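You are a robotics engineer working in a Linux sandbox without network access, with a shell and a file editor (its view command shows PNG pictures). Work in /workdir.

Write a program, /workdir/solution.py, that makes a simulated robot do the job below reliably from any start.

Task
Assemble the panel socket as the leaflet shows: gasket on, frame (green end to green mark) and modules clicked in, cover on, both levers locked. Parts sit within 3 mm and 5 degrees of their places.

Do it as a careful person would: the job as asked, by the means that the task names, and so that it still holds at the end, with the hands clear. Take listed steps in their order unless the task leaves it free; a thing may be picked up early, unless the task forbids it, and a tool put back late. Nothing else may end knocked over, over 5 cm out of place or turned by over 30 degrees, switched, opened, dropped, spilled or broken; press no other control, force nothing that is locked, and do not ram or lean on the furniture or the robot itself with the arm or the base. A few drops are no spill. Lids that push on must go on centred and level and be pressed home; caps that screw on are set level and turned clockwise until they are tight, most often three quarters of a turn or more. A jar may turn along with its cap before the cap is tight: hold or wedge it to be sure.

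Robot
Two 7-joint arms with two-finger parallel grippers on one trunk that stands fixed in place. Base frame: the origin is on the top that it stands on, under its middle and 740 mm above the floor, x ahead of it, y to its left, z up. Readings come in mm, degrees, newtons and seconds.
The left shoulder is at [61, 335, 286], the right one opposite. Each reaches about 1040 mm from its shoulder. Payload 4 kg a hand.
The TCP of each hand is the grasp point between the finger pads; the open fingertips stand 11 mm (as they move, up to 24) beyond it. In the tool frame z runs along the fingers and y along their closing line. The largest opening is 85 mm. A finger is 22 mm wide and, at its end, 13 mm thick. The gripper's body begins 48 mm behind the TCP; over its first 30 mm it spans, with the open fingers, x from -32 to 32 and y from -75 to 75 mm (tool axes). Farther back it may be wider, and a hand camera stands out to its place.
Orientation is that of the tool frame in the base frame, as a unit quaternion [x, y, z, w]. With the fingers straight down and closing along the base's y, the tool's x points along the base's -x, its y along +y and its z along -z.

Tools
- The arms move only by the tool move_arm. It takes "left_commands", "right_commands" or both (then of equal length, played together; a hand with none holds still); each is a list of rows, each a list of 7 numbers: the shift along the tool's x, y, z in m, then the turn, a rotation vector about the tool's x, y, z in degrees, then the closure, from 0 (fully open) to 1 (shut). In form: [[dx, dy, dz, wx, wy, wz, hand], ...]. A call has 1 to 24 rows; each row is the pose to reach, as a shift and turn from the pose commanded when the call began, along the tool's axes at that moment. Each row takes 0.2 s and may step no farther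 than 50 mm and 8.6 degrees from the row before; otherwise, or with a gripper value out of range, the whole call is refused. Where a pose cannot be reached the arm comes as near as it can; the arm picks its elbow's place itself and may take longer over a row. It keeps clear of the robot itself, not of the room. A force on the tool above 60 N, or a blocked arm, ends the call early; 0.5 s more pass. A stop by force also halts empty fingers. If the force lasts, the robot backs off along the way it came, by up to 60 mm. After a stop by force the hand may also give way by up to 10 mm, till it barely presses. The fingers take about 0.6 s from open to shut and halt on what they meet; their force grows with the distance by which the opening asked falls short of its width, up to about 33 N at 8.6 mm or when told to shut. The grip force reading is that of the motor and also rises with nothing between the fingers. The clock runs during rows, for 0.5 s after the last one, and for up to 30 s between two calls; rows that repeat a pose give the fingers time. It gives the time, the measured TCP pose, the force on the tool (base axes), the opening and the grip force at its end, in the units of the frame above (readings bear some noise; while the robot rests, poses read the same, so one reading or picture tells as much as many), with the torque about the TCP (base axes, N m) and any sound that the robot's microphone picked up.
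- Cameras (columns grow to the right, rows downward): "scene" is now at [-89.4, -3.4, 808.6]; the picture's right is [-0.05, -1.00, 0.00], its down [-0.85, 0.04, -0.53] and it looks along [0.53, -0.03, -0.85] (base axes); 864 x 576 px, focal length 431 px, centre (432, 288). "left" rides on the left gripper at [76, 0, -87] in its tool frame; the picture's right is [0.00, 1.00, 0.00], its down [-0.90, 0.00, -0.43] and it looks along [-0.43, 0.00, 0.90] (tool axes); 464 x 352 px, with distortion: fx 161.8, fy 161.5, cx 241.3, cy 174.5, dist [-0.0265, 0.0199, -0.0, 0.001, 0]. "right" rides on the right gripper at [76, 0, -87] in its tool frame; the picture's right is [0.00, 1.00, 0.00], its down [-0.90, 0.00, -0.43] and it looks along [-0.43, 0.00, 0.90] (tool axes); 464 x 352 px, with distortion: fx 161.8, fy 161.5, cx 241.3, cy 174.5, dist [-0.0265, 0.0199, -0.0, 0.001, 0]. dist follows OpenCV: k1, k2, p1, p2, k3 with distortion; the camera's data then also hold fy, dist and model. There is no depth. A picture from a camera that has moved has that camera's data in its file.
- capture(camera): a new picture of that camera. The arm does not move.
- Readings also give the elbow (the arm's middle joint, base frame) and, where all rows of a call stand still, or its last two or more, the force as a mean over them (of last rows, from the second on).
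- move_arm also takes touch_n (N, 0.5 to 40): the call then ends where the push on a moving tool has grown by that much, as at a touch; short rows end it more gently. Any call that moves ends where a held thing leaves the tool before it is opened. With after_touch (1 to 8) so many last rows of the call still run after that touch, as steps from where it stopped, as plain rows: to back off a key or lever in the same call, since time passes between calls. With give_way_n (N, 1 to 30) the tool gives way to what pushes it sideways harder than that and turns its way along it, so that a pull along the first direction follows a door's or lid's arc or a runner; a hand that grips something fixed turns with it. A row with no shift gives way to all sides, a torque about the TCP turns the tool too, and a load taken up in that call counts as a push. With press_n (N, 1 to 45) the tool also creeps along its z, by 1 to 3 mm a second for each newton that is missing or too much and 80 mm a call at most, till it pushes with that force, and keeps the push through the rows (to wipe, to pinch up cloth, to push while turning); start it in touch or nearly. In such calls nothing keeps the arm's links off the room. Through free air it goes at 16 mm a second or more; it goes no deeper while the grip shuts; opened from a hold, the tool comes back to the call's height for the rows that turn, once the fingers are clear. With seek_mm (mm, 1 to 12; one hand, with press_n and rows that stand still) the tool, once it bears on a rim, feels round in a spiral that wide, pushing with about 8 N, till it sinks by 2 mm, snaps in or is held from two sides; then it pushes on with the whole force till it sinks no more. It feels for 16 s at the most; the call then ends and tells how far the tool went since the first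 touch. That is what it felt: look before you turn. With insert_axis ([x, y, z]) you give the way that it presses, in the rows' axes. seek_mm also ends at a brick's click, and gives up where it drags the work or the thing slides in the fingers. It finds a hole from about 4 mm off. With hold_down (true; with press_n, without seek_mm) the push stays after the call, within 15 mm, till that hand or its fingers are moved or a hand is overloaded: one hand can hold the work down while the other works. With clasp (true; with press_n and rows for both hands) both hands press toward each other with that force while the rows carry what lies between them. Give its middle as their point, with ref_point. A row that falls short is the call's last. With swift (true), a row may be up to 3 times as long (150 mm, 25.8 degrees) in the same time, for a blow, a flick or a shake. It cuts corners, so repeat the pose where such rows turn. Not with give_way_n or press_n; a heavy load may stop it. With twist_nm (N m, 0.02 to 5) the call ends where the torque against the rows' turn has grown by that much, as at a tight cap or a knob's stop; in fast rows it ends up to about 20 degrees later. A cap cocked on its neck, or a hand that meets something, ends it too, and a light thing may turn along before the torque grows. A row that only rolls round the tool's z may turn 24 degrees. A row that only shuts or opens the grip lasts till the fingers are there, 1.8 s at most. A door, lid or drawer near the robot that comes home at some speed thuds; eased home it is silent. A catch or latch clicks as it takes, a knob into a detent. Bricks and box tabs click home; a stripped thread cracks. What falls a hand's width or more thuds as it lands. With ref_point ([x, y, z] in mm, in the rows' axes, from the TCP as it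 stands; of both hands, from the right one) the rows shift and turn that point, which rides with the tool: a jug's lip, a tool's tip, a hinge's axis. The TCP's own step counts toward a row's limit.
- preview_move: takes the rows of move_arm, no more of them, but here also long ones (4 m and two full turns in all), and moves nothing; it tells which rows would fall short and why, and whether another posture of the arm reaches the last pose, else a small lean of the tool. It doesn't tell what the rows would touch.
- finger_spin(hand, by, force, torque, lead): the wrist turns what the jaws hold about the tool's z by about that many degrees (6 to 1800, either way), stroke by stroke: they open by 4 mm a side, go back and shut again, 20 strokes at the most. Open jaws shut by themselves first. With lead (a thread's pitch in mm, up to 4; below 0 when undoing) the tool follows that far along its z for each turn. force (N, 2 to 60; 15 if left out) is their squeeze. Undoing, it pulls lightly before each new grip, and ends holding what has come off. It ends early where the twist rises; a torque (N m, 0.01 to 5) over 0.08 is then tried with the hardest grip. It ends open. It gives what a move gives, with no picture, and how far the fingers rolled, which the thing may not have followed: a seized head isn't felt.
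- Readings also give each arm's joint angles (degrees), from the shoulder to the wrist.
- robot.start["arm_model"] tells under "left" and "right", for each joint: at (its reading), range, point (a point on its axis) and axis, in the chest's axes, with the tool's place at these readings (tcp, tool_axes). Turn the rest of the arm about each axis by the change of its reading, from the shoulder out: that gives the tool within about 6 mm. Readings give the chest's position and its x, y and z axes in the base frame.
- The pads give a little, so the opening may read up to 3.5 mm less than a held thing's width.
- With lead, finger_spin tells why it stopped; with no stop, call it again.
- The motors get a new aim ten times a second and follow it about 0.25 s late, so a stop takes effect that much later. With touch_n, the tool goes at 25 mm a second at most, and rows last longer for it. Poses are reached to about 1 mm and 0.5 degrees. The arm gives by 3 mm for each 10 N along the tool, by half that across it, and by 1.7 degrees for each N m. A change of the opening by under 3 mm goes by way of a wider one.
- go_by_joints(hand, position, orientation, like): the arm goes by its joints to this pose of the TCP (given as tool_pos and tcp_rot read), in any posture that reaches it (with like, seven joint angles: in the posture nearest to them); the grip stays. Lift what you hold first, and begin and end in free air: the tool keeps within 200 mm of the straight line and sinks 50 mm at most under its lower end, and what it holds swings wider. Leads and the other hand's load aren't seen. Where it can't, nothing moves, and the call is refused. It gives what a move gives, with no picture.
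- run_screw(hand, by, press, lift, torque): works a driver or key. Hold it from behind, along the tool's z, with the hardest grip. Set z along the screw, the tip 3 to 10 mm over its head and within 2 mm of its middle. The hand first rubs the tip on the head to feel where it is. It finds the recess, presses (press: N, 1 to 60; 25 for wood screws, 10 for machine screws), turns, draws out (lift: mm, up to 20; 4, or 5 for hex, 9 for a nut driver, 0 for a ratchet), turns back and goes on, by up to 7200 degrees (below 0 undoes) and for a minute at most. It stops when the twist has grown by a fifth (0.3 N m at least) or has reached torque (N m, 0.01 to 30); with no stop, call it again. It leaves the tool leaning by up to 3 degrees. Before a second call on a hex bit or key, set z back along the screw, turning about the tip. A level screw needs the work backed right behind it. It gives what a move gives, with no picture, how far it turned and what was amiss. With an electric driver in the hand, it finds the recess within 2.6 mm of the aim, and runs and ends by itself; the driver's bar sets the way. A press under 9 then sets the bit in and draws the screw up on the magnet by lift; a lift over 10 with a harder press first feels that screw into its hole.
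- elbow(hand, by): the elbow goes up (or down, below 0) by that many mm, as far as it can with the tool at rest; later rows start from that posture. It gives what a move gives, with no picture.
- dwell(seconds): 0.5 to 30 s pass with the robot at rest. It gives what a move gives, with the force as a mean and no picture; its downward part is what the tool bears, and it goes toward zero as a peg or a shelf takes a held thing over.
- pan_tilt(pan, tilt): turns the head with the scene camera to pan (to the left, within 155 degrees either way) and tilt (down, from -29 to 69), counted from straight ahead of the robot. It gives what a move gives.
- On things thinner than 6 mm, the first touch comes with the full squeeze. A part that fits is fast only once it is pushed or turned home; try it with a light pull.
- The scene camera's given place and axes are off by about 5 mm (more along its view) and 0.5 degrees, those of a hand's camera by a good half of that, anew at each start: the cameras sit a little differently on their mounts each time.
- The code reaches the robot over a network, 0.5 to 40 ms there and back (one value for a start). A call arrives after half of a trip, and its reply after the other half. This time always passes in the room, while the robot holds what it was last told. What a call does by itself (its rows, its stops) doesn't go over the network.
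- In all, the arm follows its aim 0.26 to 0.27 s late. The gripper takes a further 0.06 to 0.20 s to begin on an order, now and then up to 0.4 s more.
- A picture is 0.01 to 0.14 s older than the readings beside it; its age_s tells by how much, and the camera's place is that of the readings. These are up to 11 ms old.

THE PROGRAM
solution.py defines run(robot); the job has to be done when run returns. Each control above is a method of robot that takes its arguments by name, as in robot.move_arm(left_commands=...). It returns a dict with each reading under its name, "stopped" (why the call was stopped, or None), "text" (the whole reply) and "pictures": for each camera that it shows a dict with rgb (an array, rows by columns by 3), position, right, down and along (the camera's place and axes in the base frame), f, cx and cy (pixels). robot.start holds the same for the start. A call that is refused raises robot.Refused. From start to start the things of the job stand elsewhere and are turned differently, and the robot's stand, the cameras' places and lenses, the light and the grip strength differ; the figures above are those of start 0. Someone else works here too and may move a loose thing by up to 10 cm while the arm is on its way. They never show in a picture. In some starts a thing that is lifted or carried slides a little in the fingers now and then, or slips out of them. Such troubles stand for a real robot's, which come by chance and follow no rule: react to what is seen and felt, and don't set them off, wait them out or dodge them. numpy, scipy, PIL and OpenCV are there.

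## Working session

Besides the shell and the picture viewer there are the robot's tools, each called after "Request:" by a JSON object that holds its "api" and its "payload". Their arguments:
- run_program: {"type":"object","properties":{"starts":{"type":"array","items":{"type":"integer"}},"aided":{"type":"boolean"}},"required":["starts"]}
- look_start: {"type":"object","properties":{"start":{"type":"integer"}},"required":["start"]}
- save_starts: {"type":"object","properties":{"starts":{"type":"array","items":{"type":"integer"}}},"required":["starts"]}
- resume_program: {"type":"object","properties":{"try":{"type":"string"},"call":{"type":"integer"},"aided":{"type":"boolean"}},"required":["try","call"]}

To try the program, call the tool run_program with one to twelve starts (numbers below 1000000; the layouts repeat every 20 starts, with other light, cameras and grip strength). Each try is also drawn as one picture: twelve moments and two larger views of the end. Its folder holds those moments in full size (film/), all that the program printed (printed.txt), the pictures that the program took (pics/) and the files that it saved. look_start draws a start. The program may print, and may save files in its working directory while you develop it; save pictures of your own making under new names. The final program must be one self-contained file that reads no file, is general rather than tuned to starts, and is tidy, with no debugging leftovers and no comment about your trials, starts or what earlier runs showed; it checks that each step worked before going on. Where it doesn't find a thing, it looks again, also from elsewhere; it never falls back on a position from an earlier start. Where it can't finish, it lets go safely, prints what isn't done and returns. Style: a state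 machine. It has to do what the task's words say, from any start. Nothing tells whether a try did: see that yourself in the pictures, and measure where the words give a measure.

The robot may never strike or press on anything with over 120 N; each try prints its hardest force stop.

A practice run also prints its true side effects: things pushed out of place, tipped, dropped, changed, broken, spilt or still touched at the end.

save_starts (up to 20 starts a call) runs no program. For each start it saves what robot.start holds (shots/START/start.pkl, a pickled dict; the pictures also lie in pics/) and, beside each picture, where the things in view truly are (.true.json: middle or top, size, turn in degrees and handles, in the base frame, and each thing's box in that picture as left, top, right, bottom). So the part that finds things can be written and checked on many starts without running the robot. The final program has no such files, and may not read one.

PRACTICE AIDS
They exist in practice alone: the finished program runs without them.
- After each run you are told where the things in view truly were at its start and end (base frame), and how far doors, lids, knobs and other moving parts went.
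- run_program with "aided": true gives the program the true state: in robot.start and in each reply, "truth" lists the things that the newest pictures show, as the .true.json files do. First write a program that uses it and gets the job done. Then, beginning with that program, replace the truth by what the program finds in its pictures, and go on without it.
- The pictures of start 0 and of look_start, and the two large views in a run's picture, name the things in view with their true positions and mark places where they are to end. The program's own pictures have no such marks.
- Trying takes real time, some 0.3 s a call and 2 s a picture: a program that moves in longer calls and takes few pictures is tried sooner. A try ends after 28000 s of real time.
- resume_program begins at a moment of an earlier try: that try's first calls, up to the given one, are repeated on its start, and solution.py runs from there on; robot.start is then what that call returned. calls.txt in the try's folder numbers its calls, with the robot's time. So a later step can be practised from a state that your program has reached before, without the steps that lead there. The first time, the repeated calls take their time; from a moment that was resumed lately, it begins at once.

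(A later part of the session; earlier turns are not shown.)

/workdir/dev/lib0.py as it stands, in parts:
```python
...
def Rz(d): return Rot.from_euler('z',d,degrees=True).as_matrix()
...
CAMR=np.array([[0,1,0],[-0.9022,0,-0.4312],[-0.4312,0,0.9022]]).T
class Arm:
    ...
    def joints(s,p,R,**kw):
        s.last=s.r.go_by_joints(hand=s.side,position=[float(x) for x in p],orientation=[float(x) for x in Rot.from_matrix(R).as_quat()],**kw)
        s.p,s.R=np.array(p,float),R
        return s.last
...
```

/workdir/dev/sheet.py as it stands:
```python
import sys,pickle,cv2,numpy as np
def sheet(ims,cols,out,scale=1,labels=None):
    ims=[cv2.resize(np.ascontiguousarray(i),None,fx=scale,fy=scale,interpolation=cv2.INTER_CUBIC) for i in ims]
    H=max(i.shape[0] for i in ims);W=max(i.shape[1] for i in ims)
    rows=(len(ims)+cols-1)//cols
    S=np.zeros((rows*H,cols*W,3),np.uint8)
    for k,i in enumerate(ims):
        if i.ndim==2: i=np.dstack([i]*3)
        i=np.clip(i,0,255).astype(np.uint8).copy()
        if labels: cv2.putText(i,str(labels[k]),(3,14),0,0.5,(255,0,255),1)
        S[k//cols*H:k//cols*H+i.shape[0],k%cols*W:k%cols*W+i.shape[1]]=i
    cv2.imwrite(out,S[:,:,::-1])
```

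View /workdir/dev/v.png

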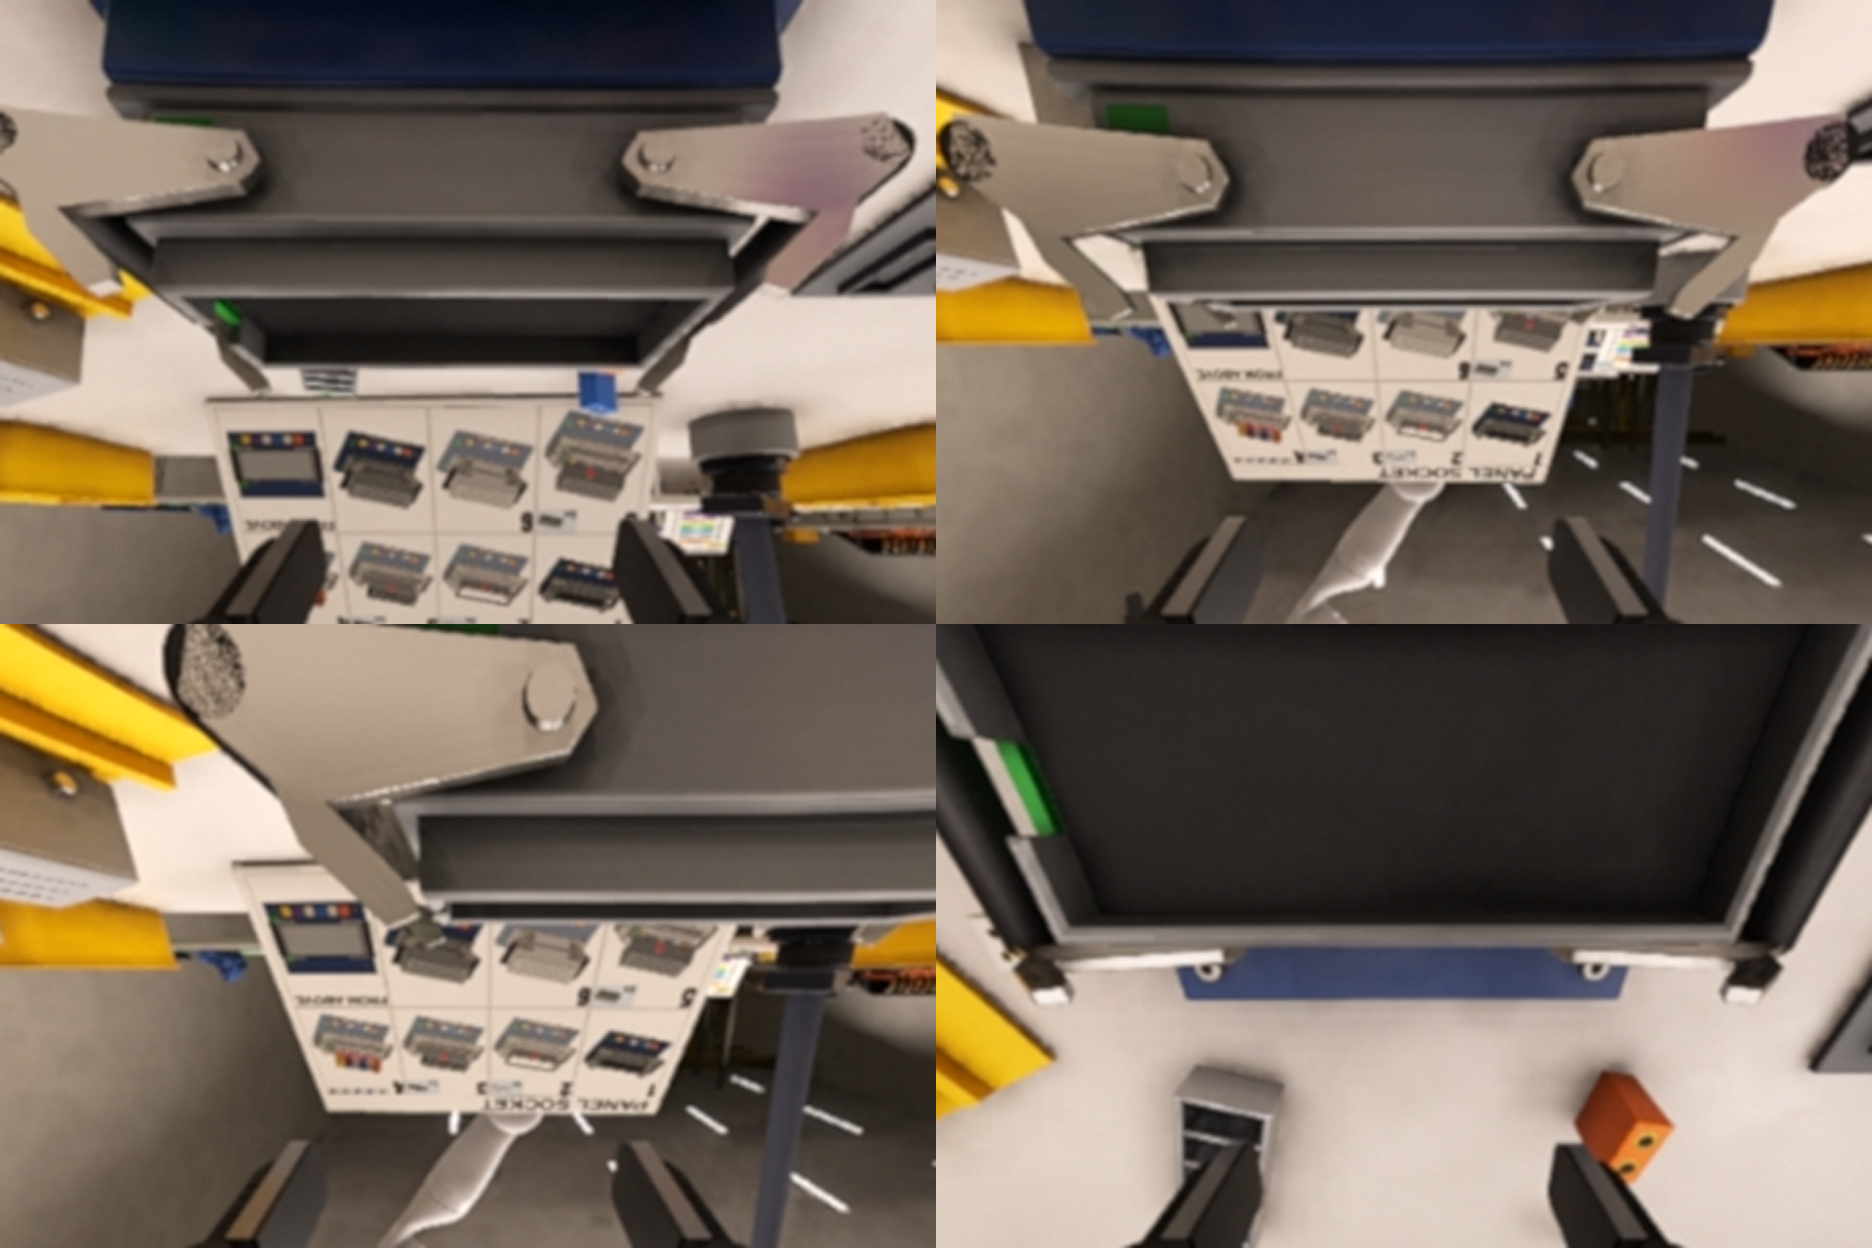

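View /workdir/dev/v2.png

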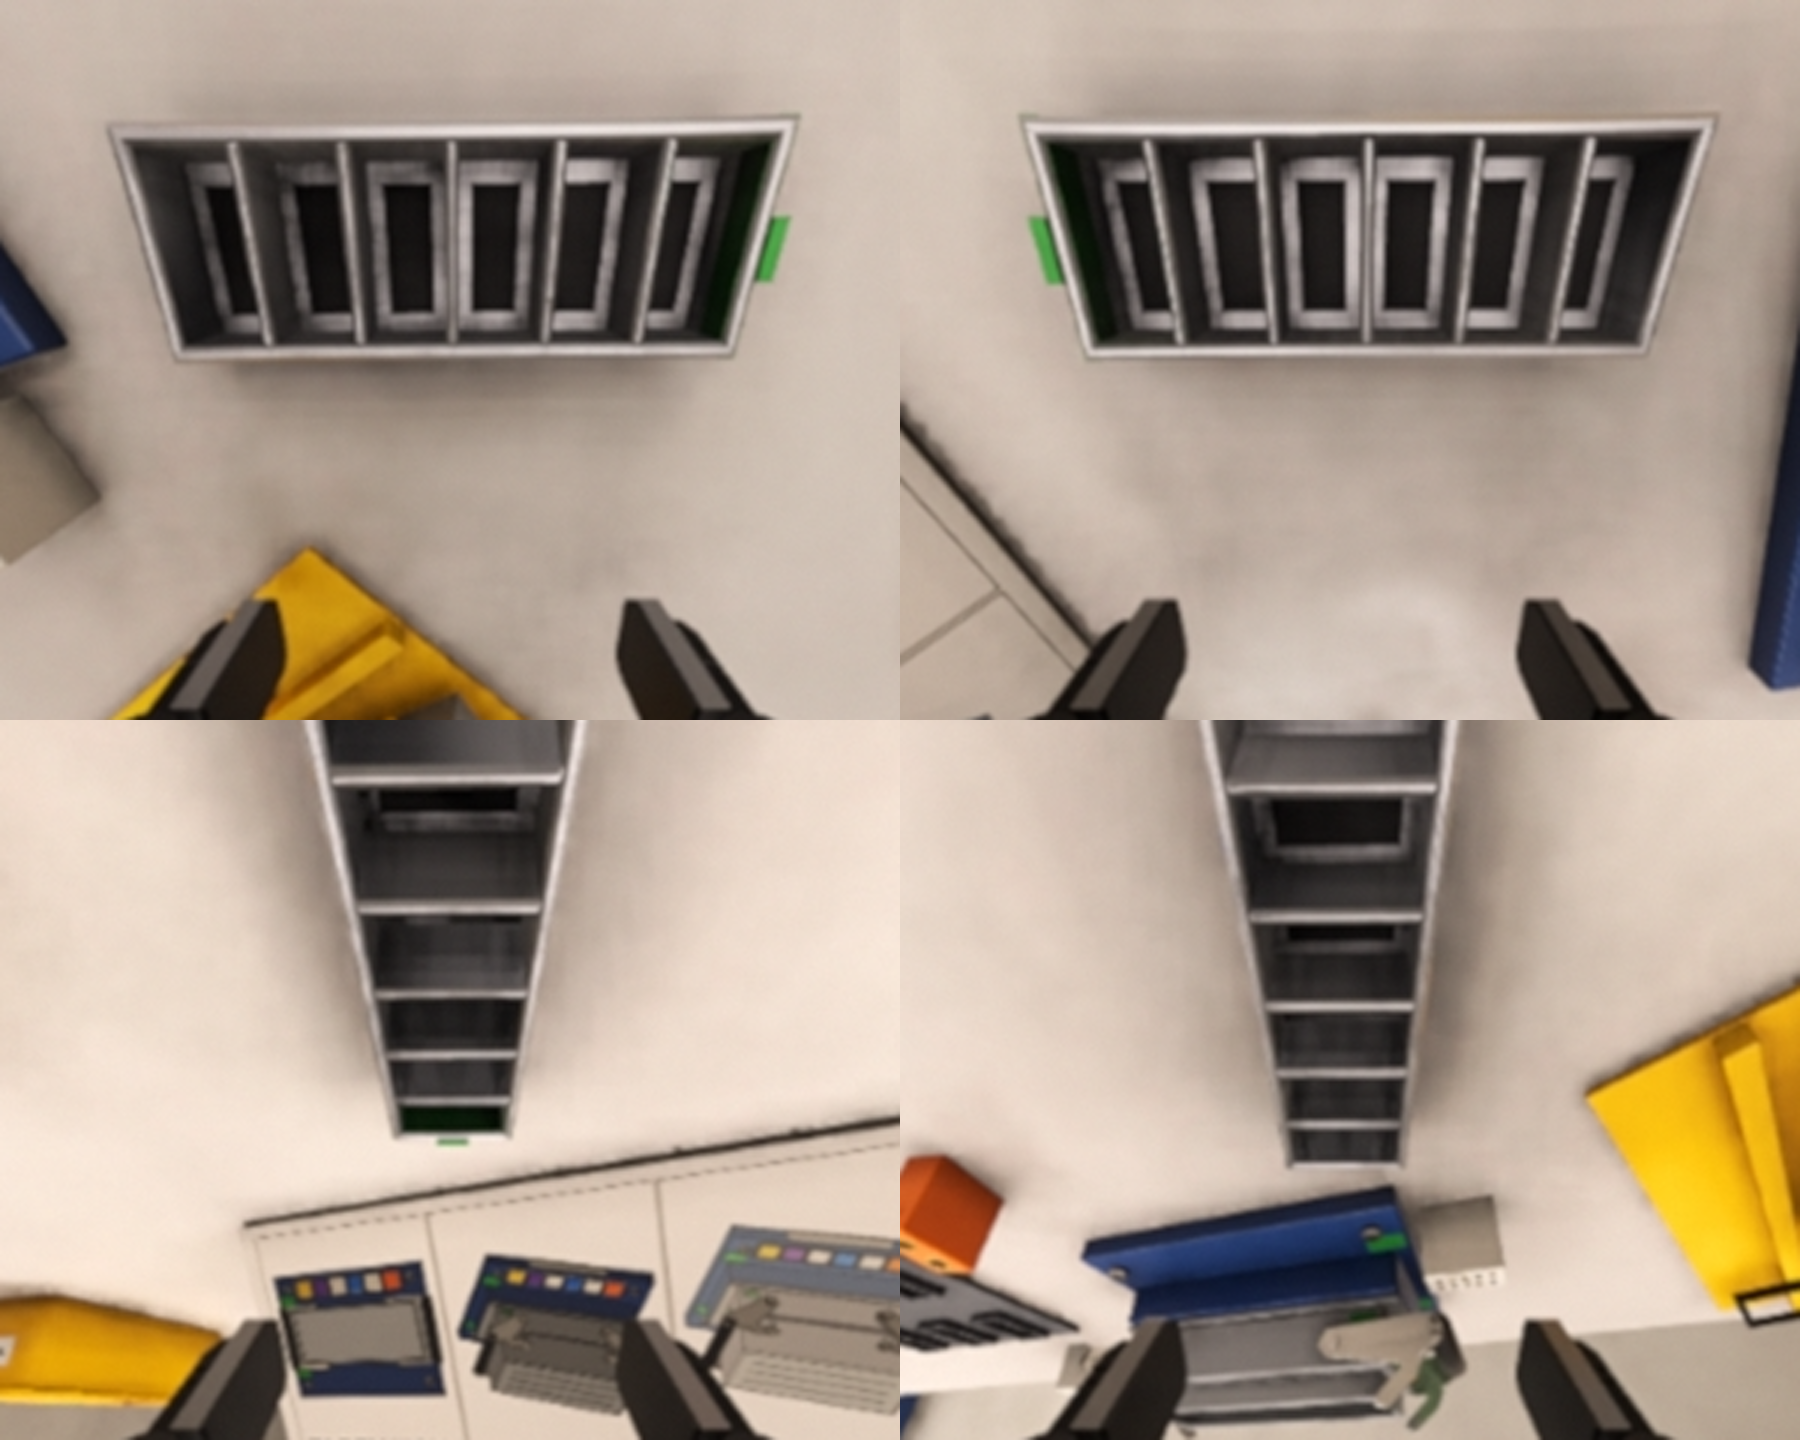

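View /workdir/dev/v3.png

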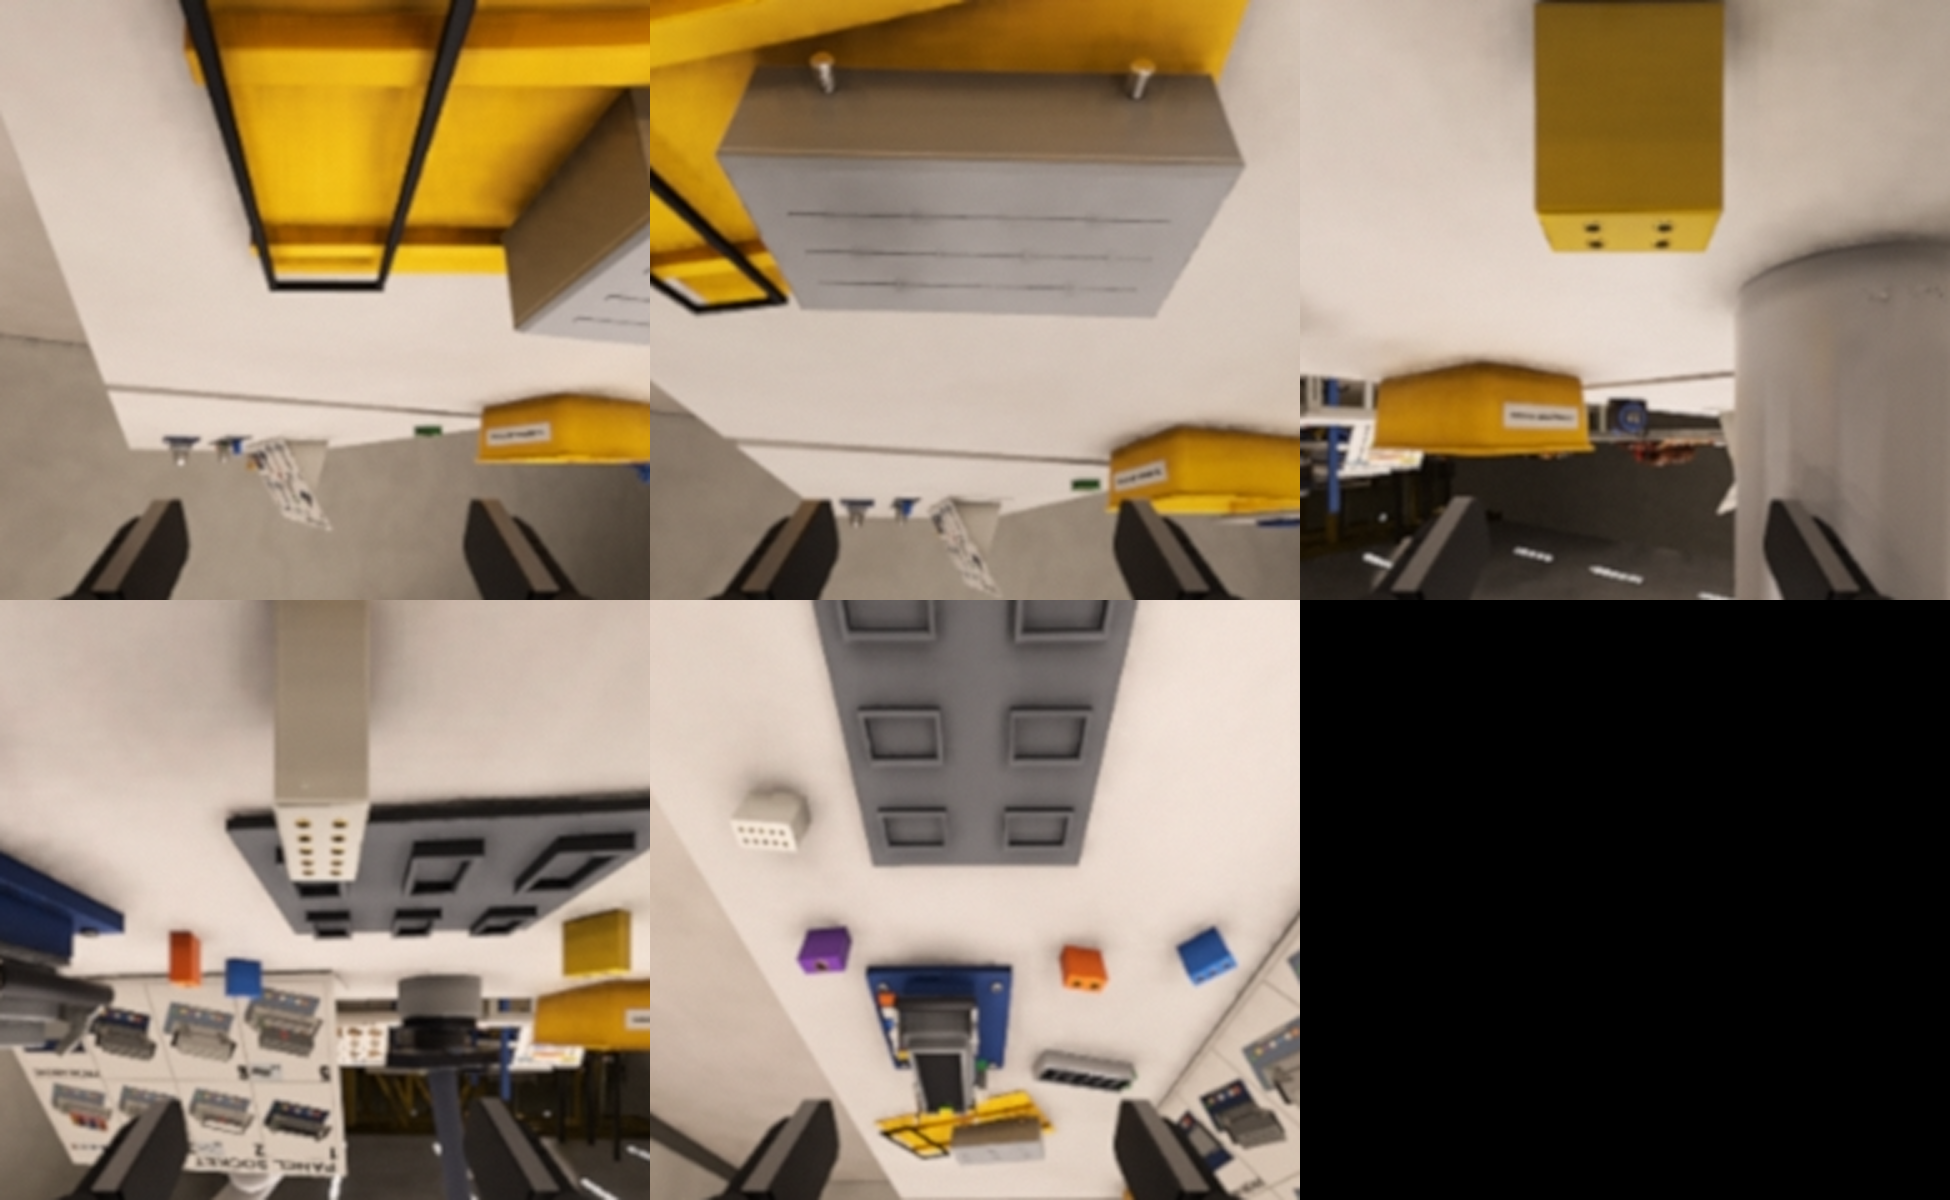

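```bash
cd /workdir; cat > dev/meas.py <<'E'
import sys; sys.path.insert(0,'/workdir/dev')
from lib0 import *
from sheet import sheet
def camRP(pic,corr=None):
    R=np.stack([pic['right'],pic['down'],pic['along']],1); U,_,V=np.linalg.svd(R); R=U@V
    p=np.array(pic['position'],float)
    if corr is not None:
        p=p+R@corr[:3]; R=R@Rot.from_rotvec(corr[3:6],degrees=True).as_matrix()
    return R,p
def proj(pic,P,corr=None):
    R,p=camRP(pic,corr)
    c=(P-p)@R; x=c[...,0]/c[...,2]; y=c[...,1]/c[...,2]
    k1,k2,p1,p2,k3=pic.get('dist',[0]*5); r2=x*x+y*y; s=1+r2*(k1+r2*(k2+r2*k3))
    xd=x*s+2*p1*x*y+p2*(r2+2*x*x); yd=y*s+p1*(r2+2*y*y)+2*p2*x*y
    return np.stack([pic['f']*xd+pic['cx'],pic.get('fy',pic['f'])*yd+pic['cy']],-1)
def rect(pic,O,U,V,ur,vr,s=6,corr=None,grid=10,gain=1):
    u=np.arange(ur[0],ur[1],1/s); v=np.arange(vr[1],vr[0],-1/s)
    P=O+u[None,:,None]*U+v[:,None,None]*V
    m=proj(pic,P,corr).astype(np.float32)-0.5
    im=cv2.remap(np.ascontiguousarray(pic['rgb']),m[...,0],m[...,1],cv2.INTER_CUBIC)
    im=(255*(im/255.)**(1/gain)).astype(np.uint8)
    if grid:
        for a in range(int(np.ceil(ur[0]/grid))*grid,int(ur[1]),grid):
            for b in range(int(np.ceil(vr[0]/grid))*grid,int(vr[1]),grid):
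                cv2.drawMarker(im,(int((a-ur[0])*s),int((vr[1]-b)*s)),(255,0,0),0,5,1)
            cv2.putText(im,str(a),(int((a-ur[0])*s)-8,12),0,0.35,(255,0,255),1)
        for b in range(int(np.ceil(vr[0]/grid))*grid,int(vr[1]),grid):
            cv2.putText(im,str(b),(0,int((vr[1]-b)*s)+4),0,0.35,(255,0,255),1)
    return im
def load(r): return {l['tag']:l for l in pickle.load(open(f'/workdir/runs/{r}/log.pkl','rb'))}
E
python3 -c "
import sys; sys.path.insert(0,'dev')
from meas import *
L=load('004_start0'); L.update(load('005_start0'))
S=np.array([459.62,-35.36,0]); X=Rz(45)[:,0];Y=Rz(45)[:,1];Z=np.array([0,0,1.])
for k,l in L.items():
    R,p=camRP(l['pic']); tp,tR=l['tool']
    print(k,(tR.T@(p-tp)).round(2),Rot.from_matrix((tR@CAMR).T@R).as_rotvec(degrees=True).round(2))
ims=[rect(L['sock135_30']['pic'],S+10*Z,X,Y,(-90,90),(-70,10),5),rect(L['sock45_0']['pic'],S+10*Z,X,Y,(-90,90),(-70,70),5),rect(L['sock225_0']['pic'],S+10*Z,X,Y,(-90,90),(-70,70),5),
rect(L['sock side75']['pic'],S-26*Y,X,Z,(-90,90),(0,90),5)]
sheet([ims[0],ims[3],ims[1],ims[2]],2,'dev/v.png')
"
```

```text
leaf-100_60 [ 75.91  -0.55 -86.26] [ 0.02 -0.   -0.06]
leaf100_60 [ 76.21  -0.35 -86.49] [ 0.02 -0.02 -0.06]
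leaf100_-50 [ 76.06  -0.29 -86.  ] [ 0.02 -0.02  0.02]
leaf-100_-50 [ 76.09  -0.61 -86.61] [ 0.05 -0.02 -0.06]
sock45_0 [ 76.87   0.16 -86.37] [-0.01 -0.02 -0.01]
sock45_30 [ 76.74   0.11 -86.29] [-0.03 -0.   -0.04]
sock135_0 [ 75.73   0.41 -86.35] [ 0.09  0.05 -0.05]
sock135_30 [ 75.93   0.23 -86.75] [ 0.15  0.08 -0.12]
sock225_0 [ 75.79  -0.35 -86.7 ] [ 0.07  0.05 -0.08]
sock225_30 [ 75.68  -0.15 -86.39] [ 0.18 -0.03 -0.03]
sock-45_0 [ 76.26  -0.42 -86.58] [ 0.05  0.05 -0.07]
sock-45_30 [ 76.4   -0.25 -86.71] [ 0.09  0.02 -0.02]
sock side55 [ 76.32   0.48 -86.25] [ 0.14  0.07 -0.09]
sock side75 [ 76.72   0.38 -86.16] [ 0.05  0.09 -0.05]
sock lever [ 76.7    0.09 -86.6 ] [ 0.15  0.11 -0.04]
sock top [ 76.09   0.57 -86.22] [ 0.16 -0.   -0.05]
frame top [ 7.675e+01  7.000e-02 -8.639e+01] [ 0.08  0.04 -0.02]
frame top2 [ 75.86  -0.13 -86.42] [0.15 0.08 0.09]
frame end [ 76.76   0.52 -86.32] [ 0.01  0.03 -0.11]
frame end2 [ 76.33  -0.44 -86.26] [0.06 0.08 0.01]
gasket end [ 77.01   0.64 -86.51] [-0.02  0.04 -0.07]
cover side [ 76.82   0.38 -86.7 ] [-0.    0.05 -0.07]
yellow [ 76.28   0.13 -85.96] [ 0.11  0.03 -0.02]
white2 [ 76.88   0.46 -86.34] [0.1  0.14 0.02]
stand [ 76.99   0.12 -86.5 ] [-0.05  0.04  0.04]
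```

View /workdir/dev/v.png

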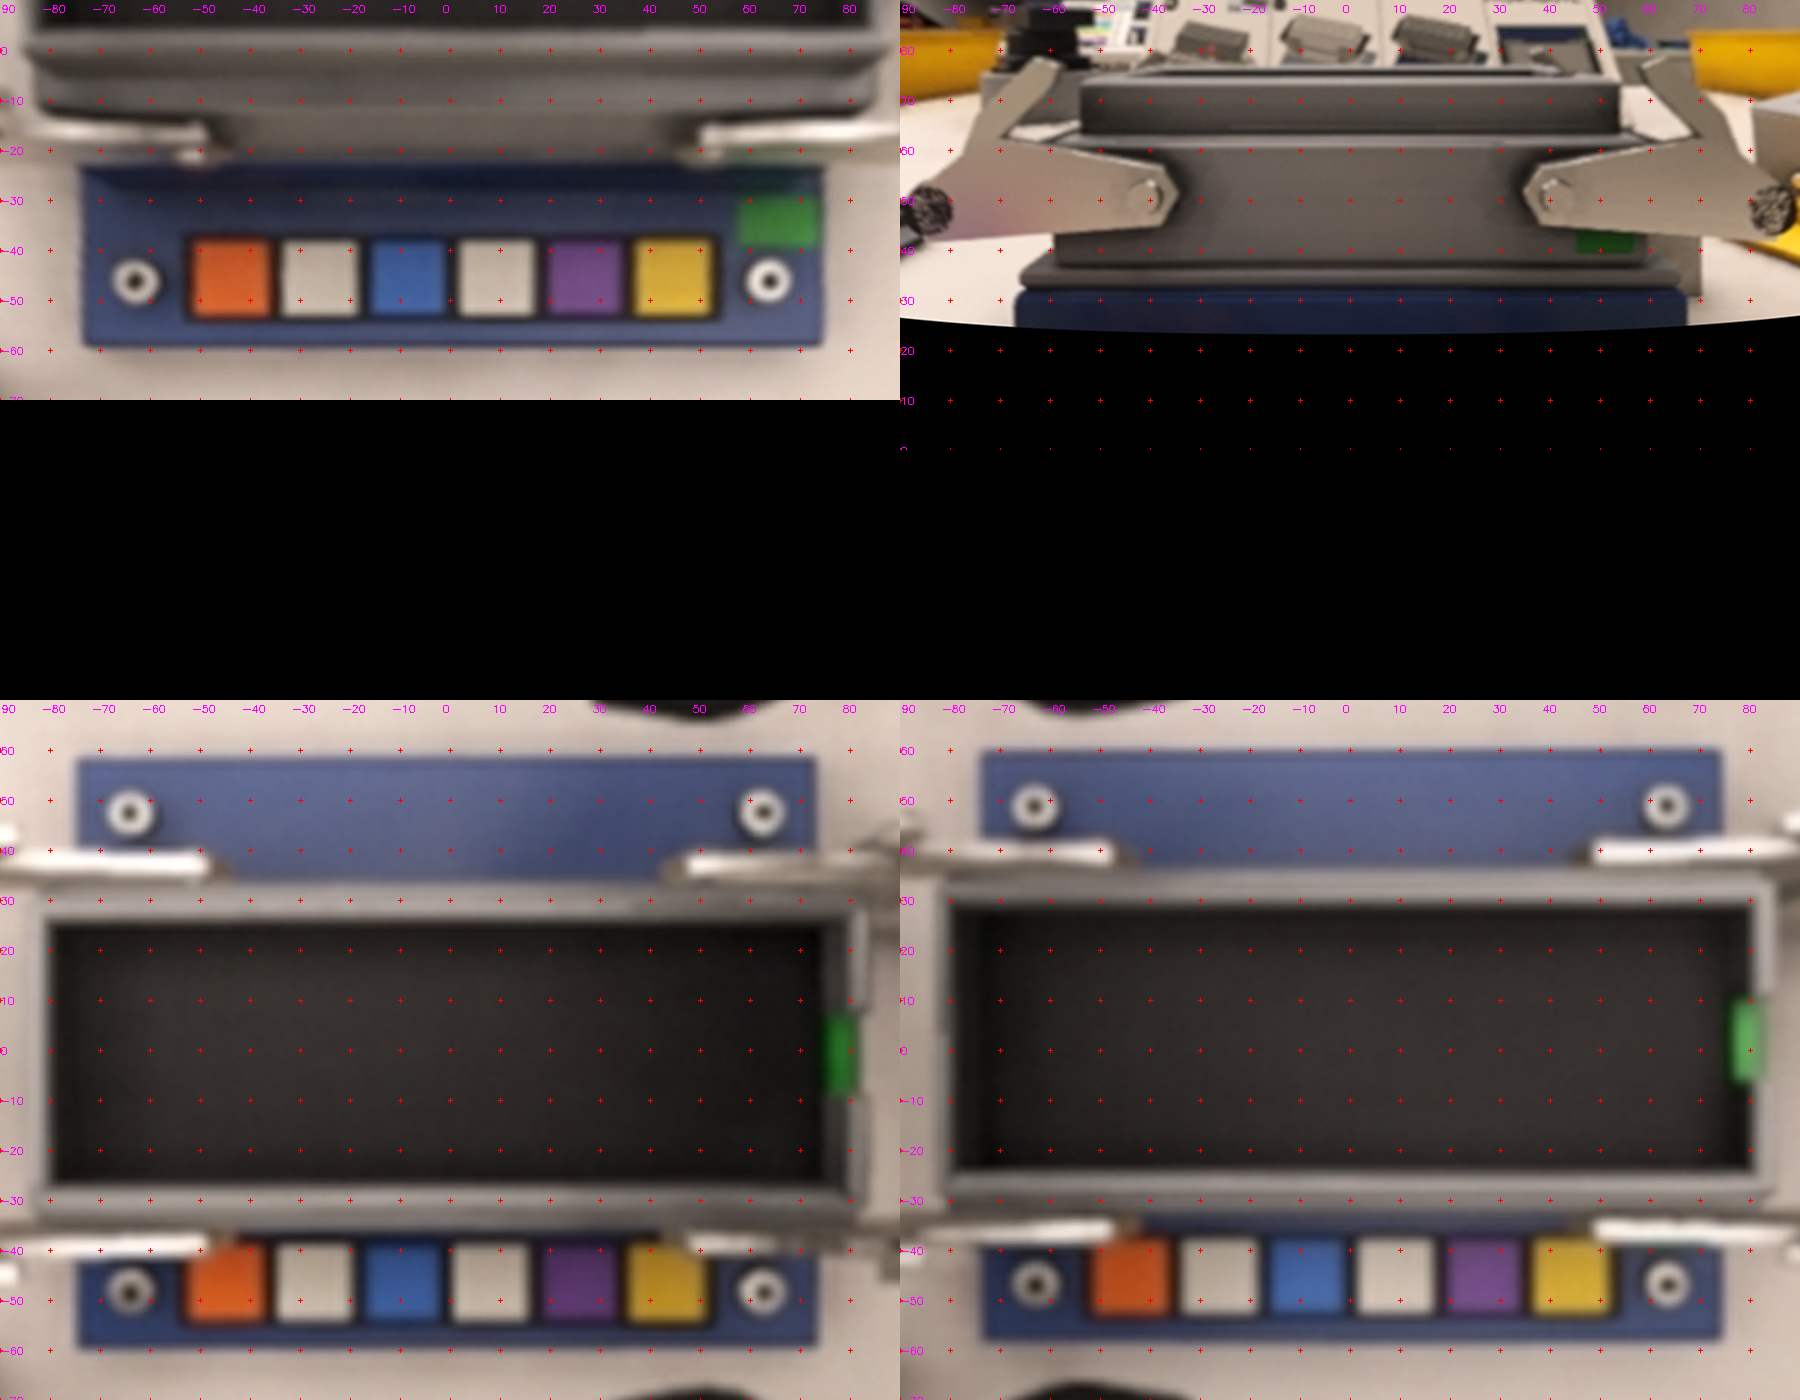

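```bash
cd /workdir; cat > dev/ba.py <<'E'
import sys; sys.path.insert(0,'/workdir/dev')
from meas import *
from scipy.optimize import least_squares
from scipy.ndimage import map_coordinates
def rectsegs(x0,x1,y0,y1,z): 
    c=[(x0,y0,z),(x1,y0,z),(x1,y1,z),(x0,y1,z)]
    return [(c[i],c[(i+1)%4]) for i in range(4)]
def boxsegs(x0,x1,y0,y1,z0,z1):
    return rectsegs(x0,x1,y0,y1,z0)+rectsegs(x0,x1,y0,y1,z1)+[((x,y,z0),(x,y,z1)) for x in (x0,x1) for y in (y0,y1)]
def hidden(P,C,boxes,eps=0.4):
    h=np.zeros(len(P),bool); D=C-P
    for b in boxes:
        lo=np.array(b[0::2])+eps; hi=np.array(b[1::2])-eps
        with np.errstate(all='ignore'):
            t0=(lo-P)/D; t1=(hi-P)/D
        tn=np.minimum(t0,t1).max(1); tf=np.maximum(t0,t1).min(1)
        h|=(tn<tf)&(tf>0)&(tn<1)
    return h
def fingermask(uv,pic):
    u=np.abs(uv[:,0]-pic['cx']); v=uv[:,1]
    return ((v>195)&(u>52)&(u<75+(v-195)*1.2))|(v>272)|((v>240)&(u>52))
def measure(pic,uv,n,r):
    im=pic.setdefault('fl',pic['rgb'].astype(np.float32))
    s=np.arange(-r-1,r+1.01,0.25); t=np.stack([-n[:,1],n[:,0]],1)
    pr=0
    for k in (-1,0,1):
        q=uv[:,None]+s[None,:,None]*n[:,None]+k*t[:,None]-0.5
        pr=pr+np.stack([map_coordinates(im[...,c],[q[...,1],q[...,0]],order=1,mode='nearest') for c in range(3)],-1)/3
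    g=np.linalg.norm(pr[:,6:]-pr[:,:-6],axis=2); s=s[3:-3]
    pk=np.zeros_like(g); pk[:,1:-1]=np.where((g[:,1:-1]>=g[:,:-2])&(g[:,1:-1]>g[:,2:]),g[:,1:-1],0)
    i=np.argmax(pk*np.exp(-0.5*(s/(r*0.6))**2),1); a=np.arange(len(i)); i=np.clip(i,1,len(s)-2)
    y0,y1,y2=g[a,i-1],g[a,i],g[a,i+1]
    d=s[i]+0.25*np.clip(0.5*(y0-y2)/(y0-2*y1+y2-1e-6),-1,1)
    return d,pk[a,i]
def fit(pics,model,par,free,corr=None,fitcorr=True,rs=(4,3,2,1.5,1.5),perview=False,ming=20,draw=None,mask=True,step=2.0):
    corr=np.zeros(6) if corr is None else corr.copy(); par=dict(par)
    segs,_,_=model(par); segs=np.array(segs,float)
    idx=[];fr=[]
    for k,(a,b) in enumerate(segs):
        Ln=np.linalg.norm(b-a); m=max(1,int((Ln-3)/step)); f=(1.5+(np.arange(m)+.5)/m*(Ln-3))/Ln if Ln>4 else np.array([.5])
        idx+=[k]*len(f); fr+=list(f)
    idx=np.array(idx); fr=np.array(fr)[:,None]
    def pts(par):
        s,boxes,(R,t)=model(par); s=np.array(s,float)
        P=s[idx,0]*(1-fr)+s[idx,1]*fr; T=s[idx,1]-s[idx,0]; T/=np.linalg.norm(T,axis=1)[:,None]
        return P,T,boxes,R,t
    for r in rs:
        P,T,boxes,R,t=pts(par); obs=[]
        for pic in pics:
            _,C=camRP(pic,corr); W=P@R.T+t
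            uv=proj(pic,W,corr); d=proj(pic,W+0.1*T@R.T,corr)-uv; d/=np.linalg.norm(d,axis=1)[:,None]; n=np.stack([-d[:,1],d[:,0]],1)
            ok=~hidden(P,(C-t)@R,boxes)&(uv>4).all(1)&(uv[:,0]<460)&(uv[:,1]<348)&((W-C)@pic['along']>10)
            if mask: ok&=~fingermask(uv,pic)
            o,g=measure(pic,uv,n,r); ok&=g>ming
            obs.append((ok,n[ok],uv[ok]+o[ok,None]*n[ok]))
        def res(x,split=False):
            p=dict(par); p.update(zip(free,x[6:])); P,T,_,R,t=pts(p); W=P@R.T+t
            c=x[:6] if fitcorr else corr
            out=[((proj(pic,W[ok],c)-m)*n).sum(1) for pic,(ok,n,m) in zip(pics,obs)]
            if split: return out
            return np.concatenate(out+[(x[:6]-(0 if fitcorr else corr))*[.1,.1,.1,1,1,1],0.02*(x[6:]-[par[k] for k in free])])
        s=least_squares(res,np.r_[corr,[par[k] for k in free]],loss='cauchy',f_scale=0.4)
        if fitcorr: corr=s.x[:6]
        par.update(zip(free,s.x[6:]))
    out=res(s.x,True)
    print('mad',[round(float(np.median(np.abs(o))),2) for o in out if len(o)],'n',[len(o) for o in out])
    print('corr',corr.round(2),{k:round(float(par[k]),2) for k in free})
    if draw:
        ims=[]
        P,T,boxes,R,t=pts(par); W=P@R.T+t
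        for pic,(ok,n,m) in zip(pics,obs):
            uv=proj(pic,W,corr); c=np.median(uv[ok],0) if ok.any() else np.array([232,176]); S=draw[1]; h=draw[2]
            x0=int(np.clip(c[0]-h,0,464-2*h)); y0=int(np.clip(c[1]-h*.75,0,352-1.5*h))
            im=cv2.resize(np.ascontiguousarray(pic['rgb'][y0:y0+int(1.5*h),x0:x0+2*h]),None,fx=S,fy=S,interpolation=cv2.INTER_CUBIC)
            for q in uv[ok]: cv2.circle(im,(int((q[0]-x0)*S),int((q[1]-y0)*S)),1,(255,0,255),-1)
            ims.append(im)
        sheet([ims[i] for i in draw[3]],2,draw[0])
    return par,corr
def sock(p):
    s=rectsegs(-p['pl'],p['pl'],-p['pw'],p['pw'],p['pz'])
    for k in range(6):
        x=(k-2.5)*p['pitch']; s+=rectsegs(x-p['qx'],x+p['qx'],p['qy0'],p['qy1'],p['qz'])
    r=rectsegs(-p['il'],p['il'],-p['iw'],p['iw'],p['cz']); s+=[r[0],r[2],r[3]]
    boxes=[(-67,67,-31,31,0,36),(-62,62,-26,26,0,62),(-p['ol'],p['ol'],-p['ow'],-p['iw'],0,p['cz']),(-p['ol'],p['ol'],p['iw'],p['ow'],0,p['cz']),(-p['ol'],-p['il'],-20,20,0,p['cz']),(p['il'],p['ol'],-20,20,0,p['cz'])]
    for sx in (-1,1):
        boxes+=[(*sorted((sx*77,sx*90)),-32,32,42,55)]
        for sy in (-1,1): boxes+=[(*sorted((sx*33,sx*90)),*sorted((sy*26,sy*33)),42,62),(*sorted((sx*58,sx*78)),*sorted((sy*26,sy*33)),42,80)]
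    return s,boxes,(Rz(p['yaw']),np.array([p['x'],p['y'],0]))
SP=dict(x=459.62,y=-35.36,yaw=45,pl=74,pw=59,pz=10,pitch=17.7,qx=7.5,qy0=-53.5,qy1=-38,qz=10.3,il=55,iw=18.5,cz=75,ol=58,ow=22)
if __name__=='__main__':
    L=load('004_start0'); L.update(load('005_start0'))
    tags=[k for k in L if k.startswith('sock') and '_' in k]+['frame end2','stand']
    pics=[L[k]['pic'] for k in tags]
    free=['x','y','yaw','pl','pw','pz','pitch','qx','qy0','qy1','qz','il','iw','cz']
    par,corr=fit(pics,sock,SP,free,draw=('dev/v.png',4,110,[0,3,5,6]))
    pics2=[]
    for k in tags:
        p=dict(L[k]['pic']); tp,tR=L[k]['tool']; R=tR@CAMR; p['position']=tp+tR@[76.3,0,-86.4]; p['right'],p['down'],p['along']=R.T; pics2.append(p)
    fit(pics2,sock,SP,free)
E
python3 dev/ba.py
```

```text
mad [0.16, 0.14, 0.15, 0.18, 0.1, 0.15, 0.14, 0.11, 0.33, 0.21] n [425, 439, 389, 348, 425, 443, 391, 224, 230, 349]
corr [ 0.88  0.54 -0.93  0.01 -0.07  0.11] {'x': 459.27, 'y': -35.45, 'yaw': 44.91, 'pl': 74.46, 'pw': 59.61, 'pz': 10.29, 'pitch': 17.5, 'qx': 7.19, 'qy0': -52.87, 'qy1': -38.72, 'qz': 12.58, 'il': 54.88, 'iw': 18.45, 'cz': 72.92}
mad [0.2, 0.14, 0.16, 0.19, 0.09, 0.17, 0.12, 0.09, 0.28, 0.21] n [425, 441, 390, 358, 425, 444, 391, 225, 228, 350]
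corr [ 0.73  0.79 -1.4   0.07 -0.02 -0.01] {'x': 459.59, 'y': -35.33, 'yaw': 45.0, 'pl': 74.54, 'pw': 59.61, 'pz': 10.73, 'pitch': 17.5, 'qx': 7.21, 'qy0': -52.87, 'qy1': -38.73, 'qz': 12.92, 'il': 54.88, 'iw': 18.49, 'cz': 73.22}
```

View /workdir/dev/v.png

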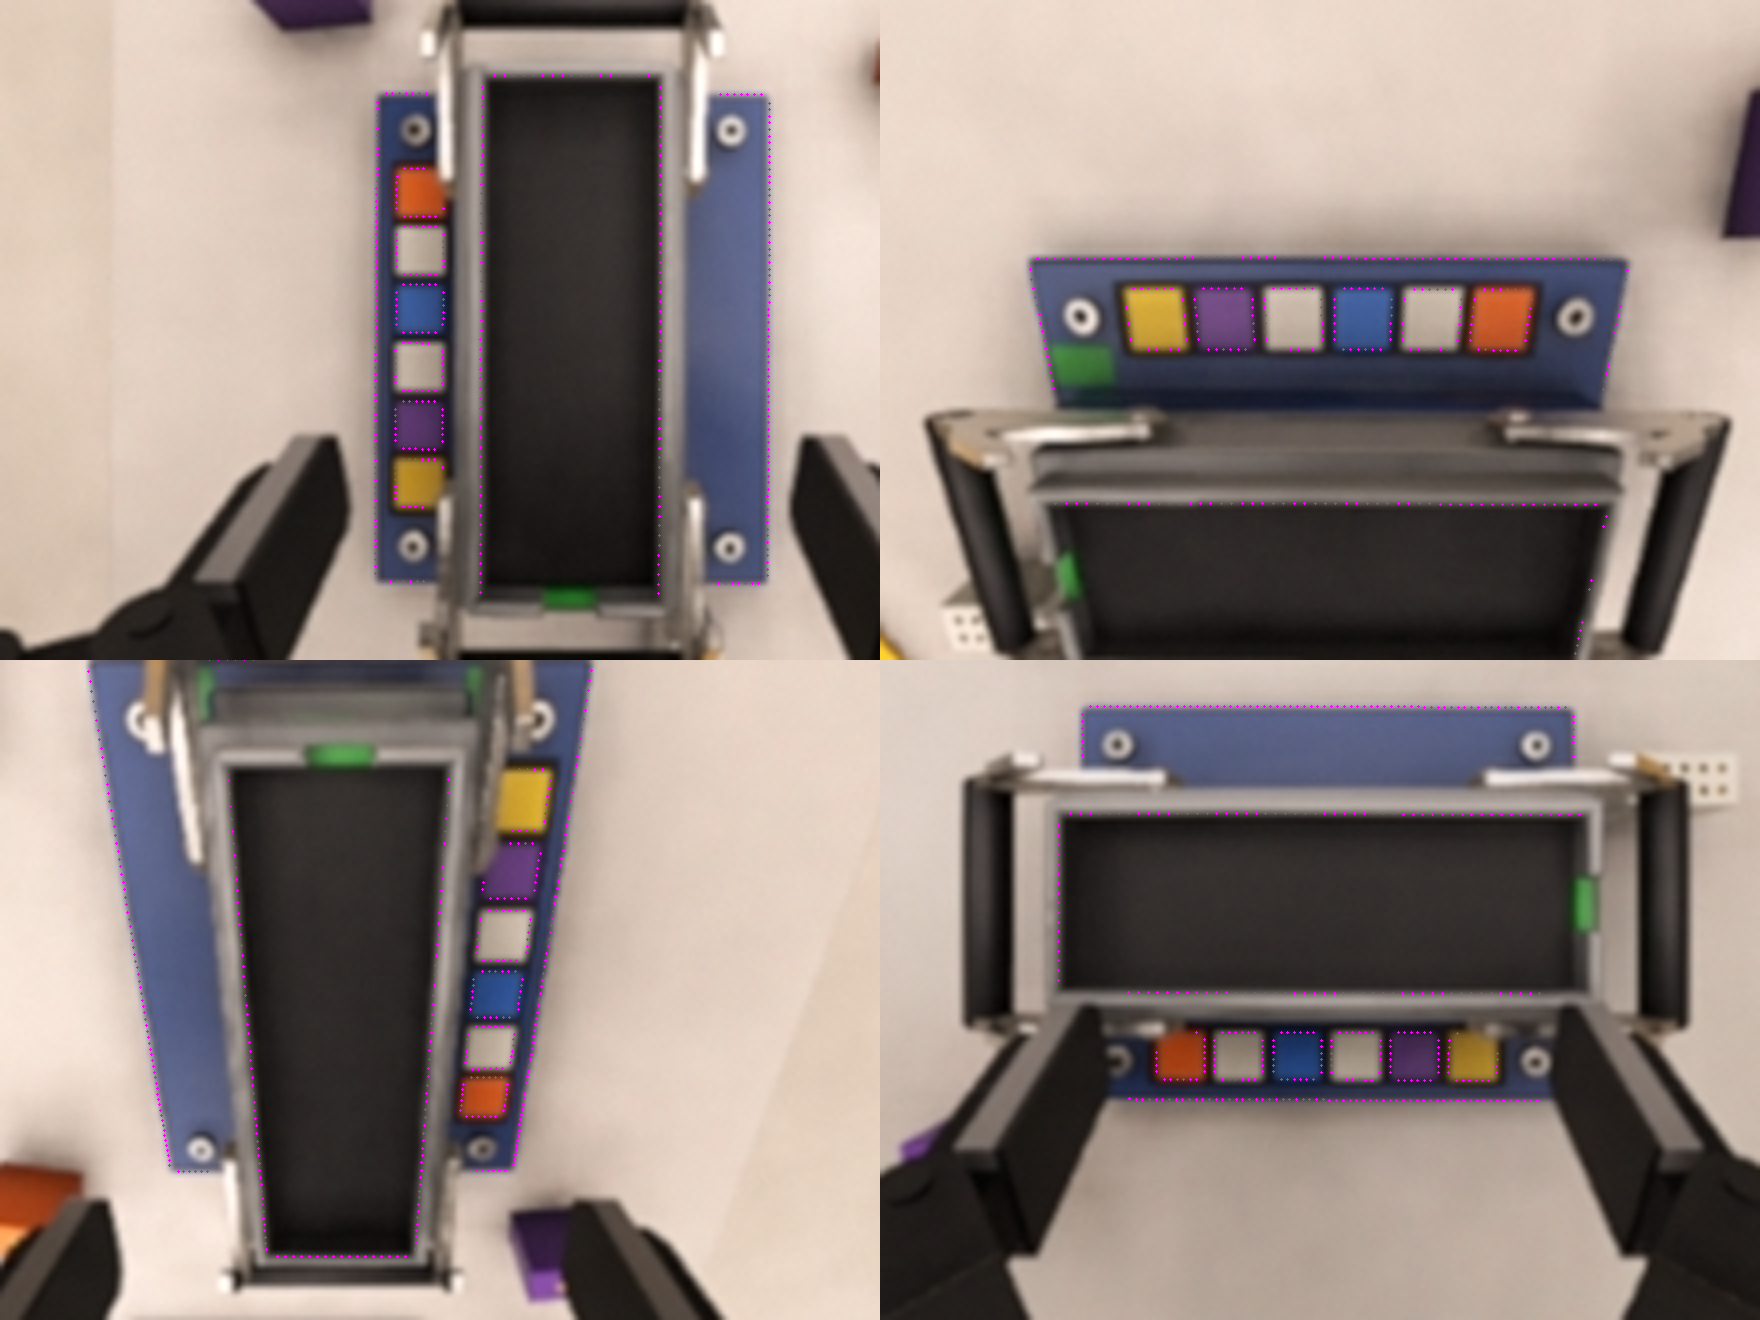

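```bash
cd /workdir; cat > dev/m2.py <<'E'
from ba import *
L=load('004_start0'); L.update(load('005_start0'))
def tp(l):
    p=dict(l['pic']); t,tR=l['tool']; R=tR@CAMR; p['position']=t+tR@[76.3,0,-86.4]; p['right'],p['down'],p['along']=R.T; return p
corr=np.array([0.73,0.79,-1.4,0.07,-0.02,-0.01])
def pose(p): return Rz(p['yaw'])@Rot.from_euler('xy',[p.get('rx',0),p.get('ry',0)],degrees=True).as_matrix(),np.array([p['x'],p['y'],p.get('z',0)])
def frame(p):
    s=rectsegs(-p['il'],p['il'],-p['iw'],p['iw'],p['h'])+rectsegs(-p['ol'],p['ol'],-p['ow'],p['ow'],p['h2'])
    for k in range(5):
        for e in (-1,1):
            x=(k-2)*p['pitch']+e*p['t']; s+=[((x,-14,p['h']),(x,14,p['h']))]
    s+=rectsegs(p['k0'],p['k1'],-p['kw'],p['kw'],p['kz'])
    return s,[],pose(p)
if __name__=='__main__':
    P=[tp(L[k]) for k in ['frame top','frame top2','frame end','frame end2']]
    FP=dict(x=411.3,y=132.3,yaw=118,il=52,iw=15.8,h=22,h2=22,ol=54.5,ow=18.5,pitch=17.5,t=0.8,k0=-54.5,k1=-57.5,kw=5,kz=22)
    F=np.array([412,131,0.]); X=Rz(118)[:,0];Y=Rz(118)[:,1];Z=np.array([0,0,1.])
    ims=[rect(p,F+22*Z,X,Y,(-70,70),(-30,30),6,corr) for p in P[:2]]
    G=np.array([708,126,0.]); X=Rz(70)[:,0];Y=Rz(70)[:,1]
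    ims+=[rect(tp(L['gasket end']),G+19*Z,X,Y,(-70,70),(-35,35),6,corr)]
    S=np.array([459.62,-35.36,0]); X=Rz(45)[:,0];Y=Rz(45)[:,1]
    ims+=[rect(tp(L['sock top']),S+74*Z,X,Y,(-70,70),(-35,35),6,corr)]
    ims+=[rect(tp(L['sock lever']),S-22*Y,X,Z,(-30,110),(30,100),6,corr)]
    ims+=[rect(tp(L['sock lever']),S-31*Y,X,Z,(-30,110),(30,100),6,corr)]
    ims+=[rect(tp(L['sock side55']),S-22*Y,X,Z,(-30,110),(30,100),6,corr)]
    ims+=[rect(tp(L['sock side55']),S-31*Y,X,Z,(-30,110),(30,100),6,corr)]
    sheet(ims,2,'dev/v.png')
E
python3 dev/m2.py
```

```text
(no output)
```

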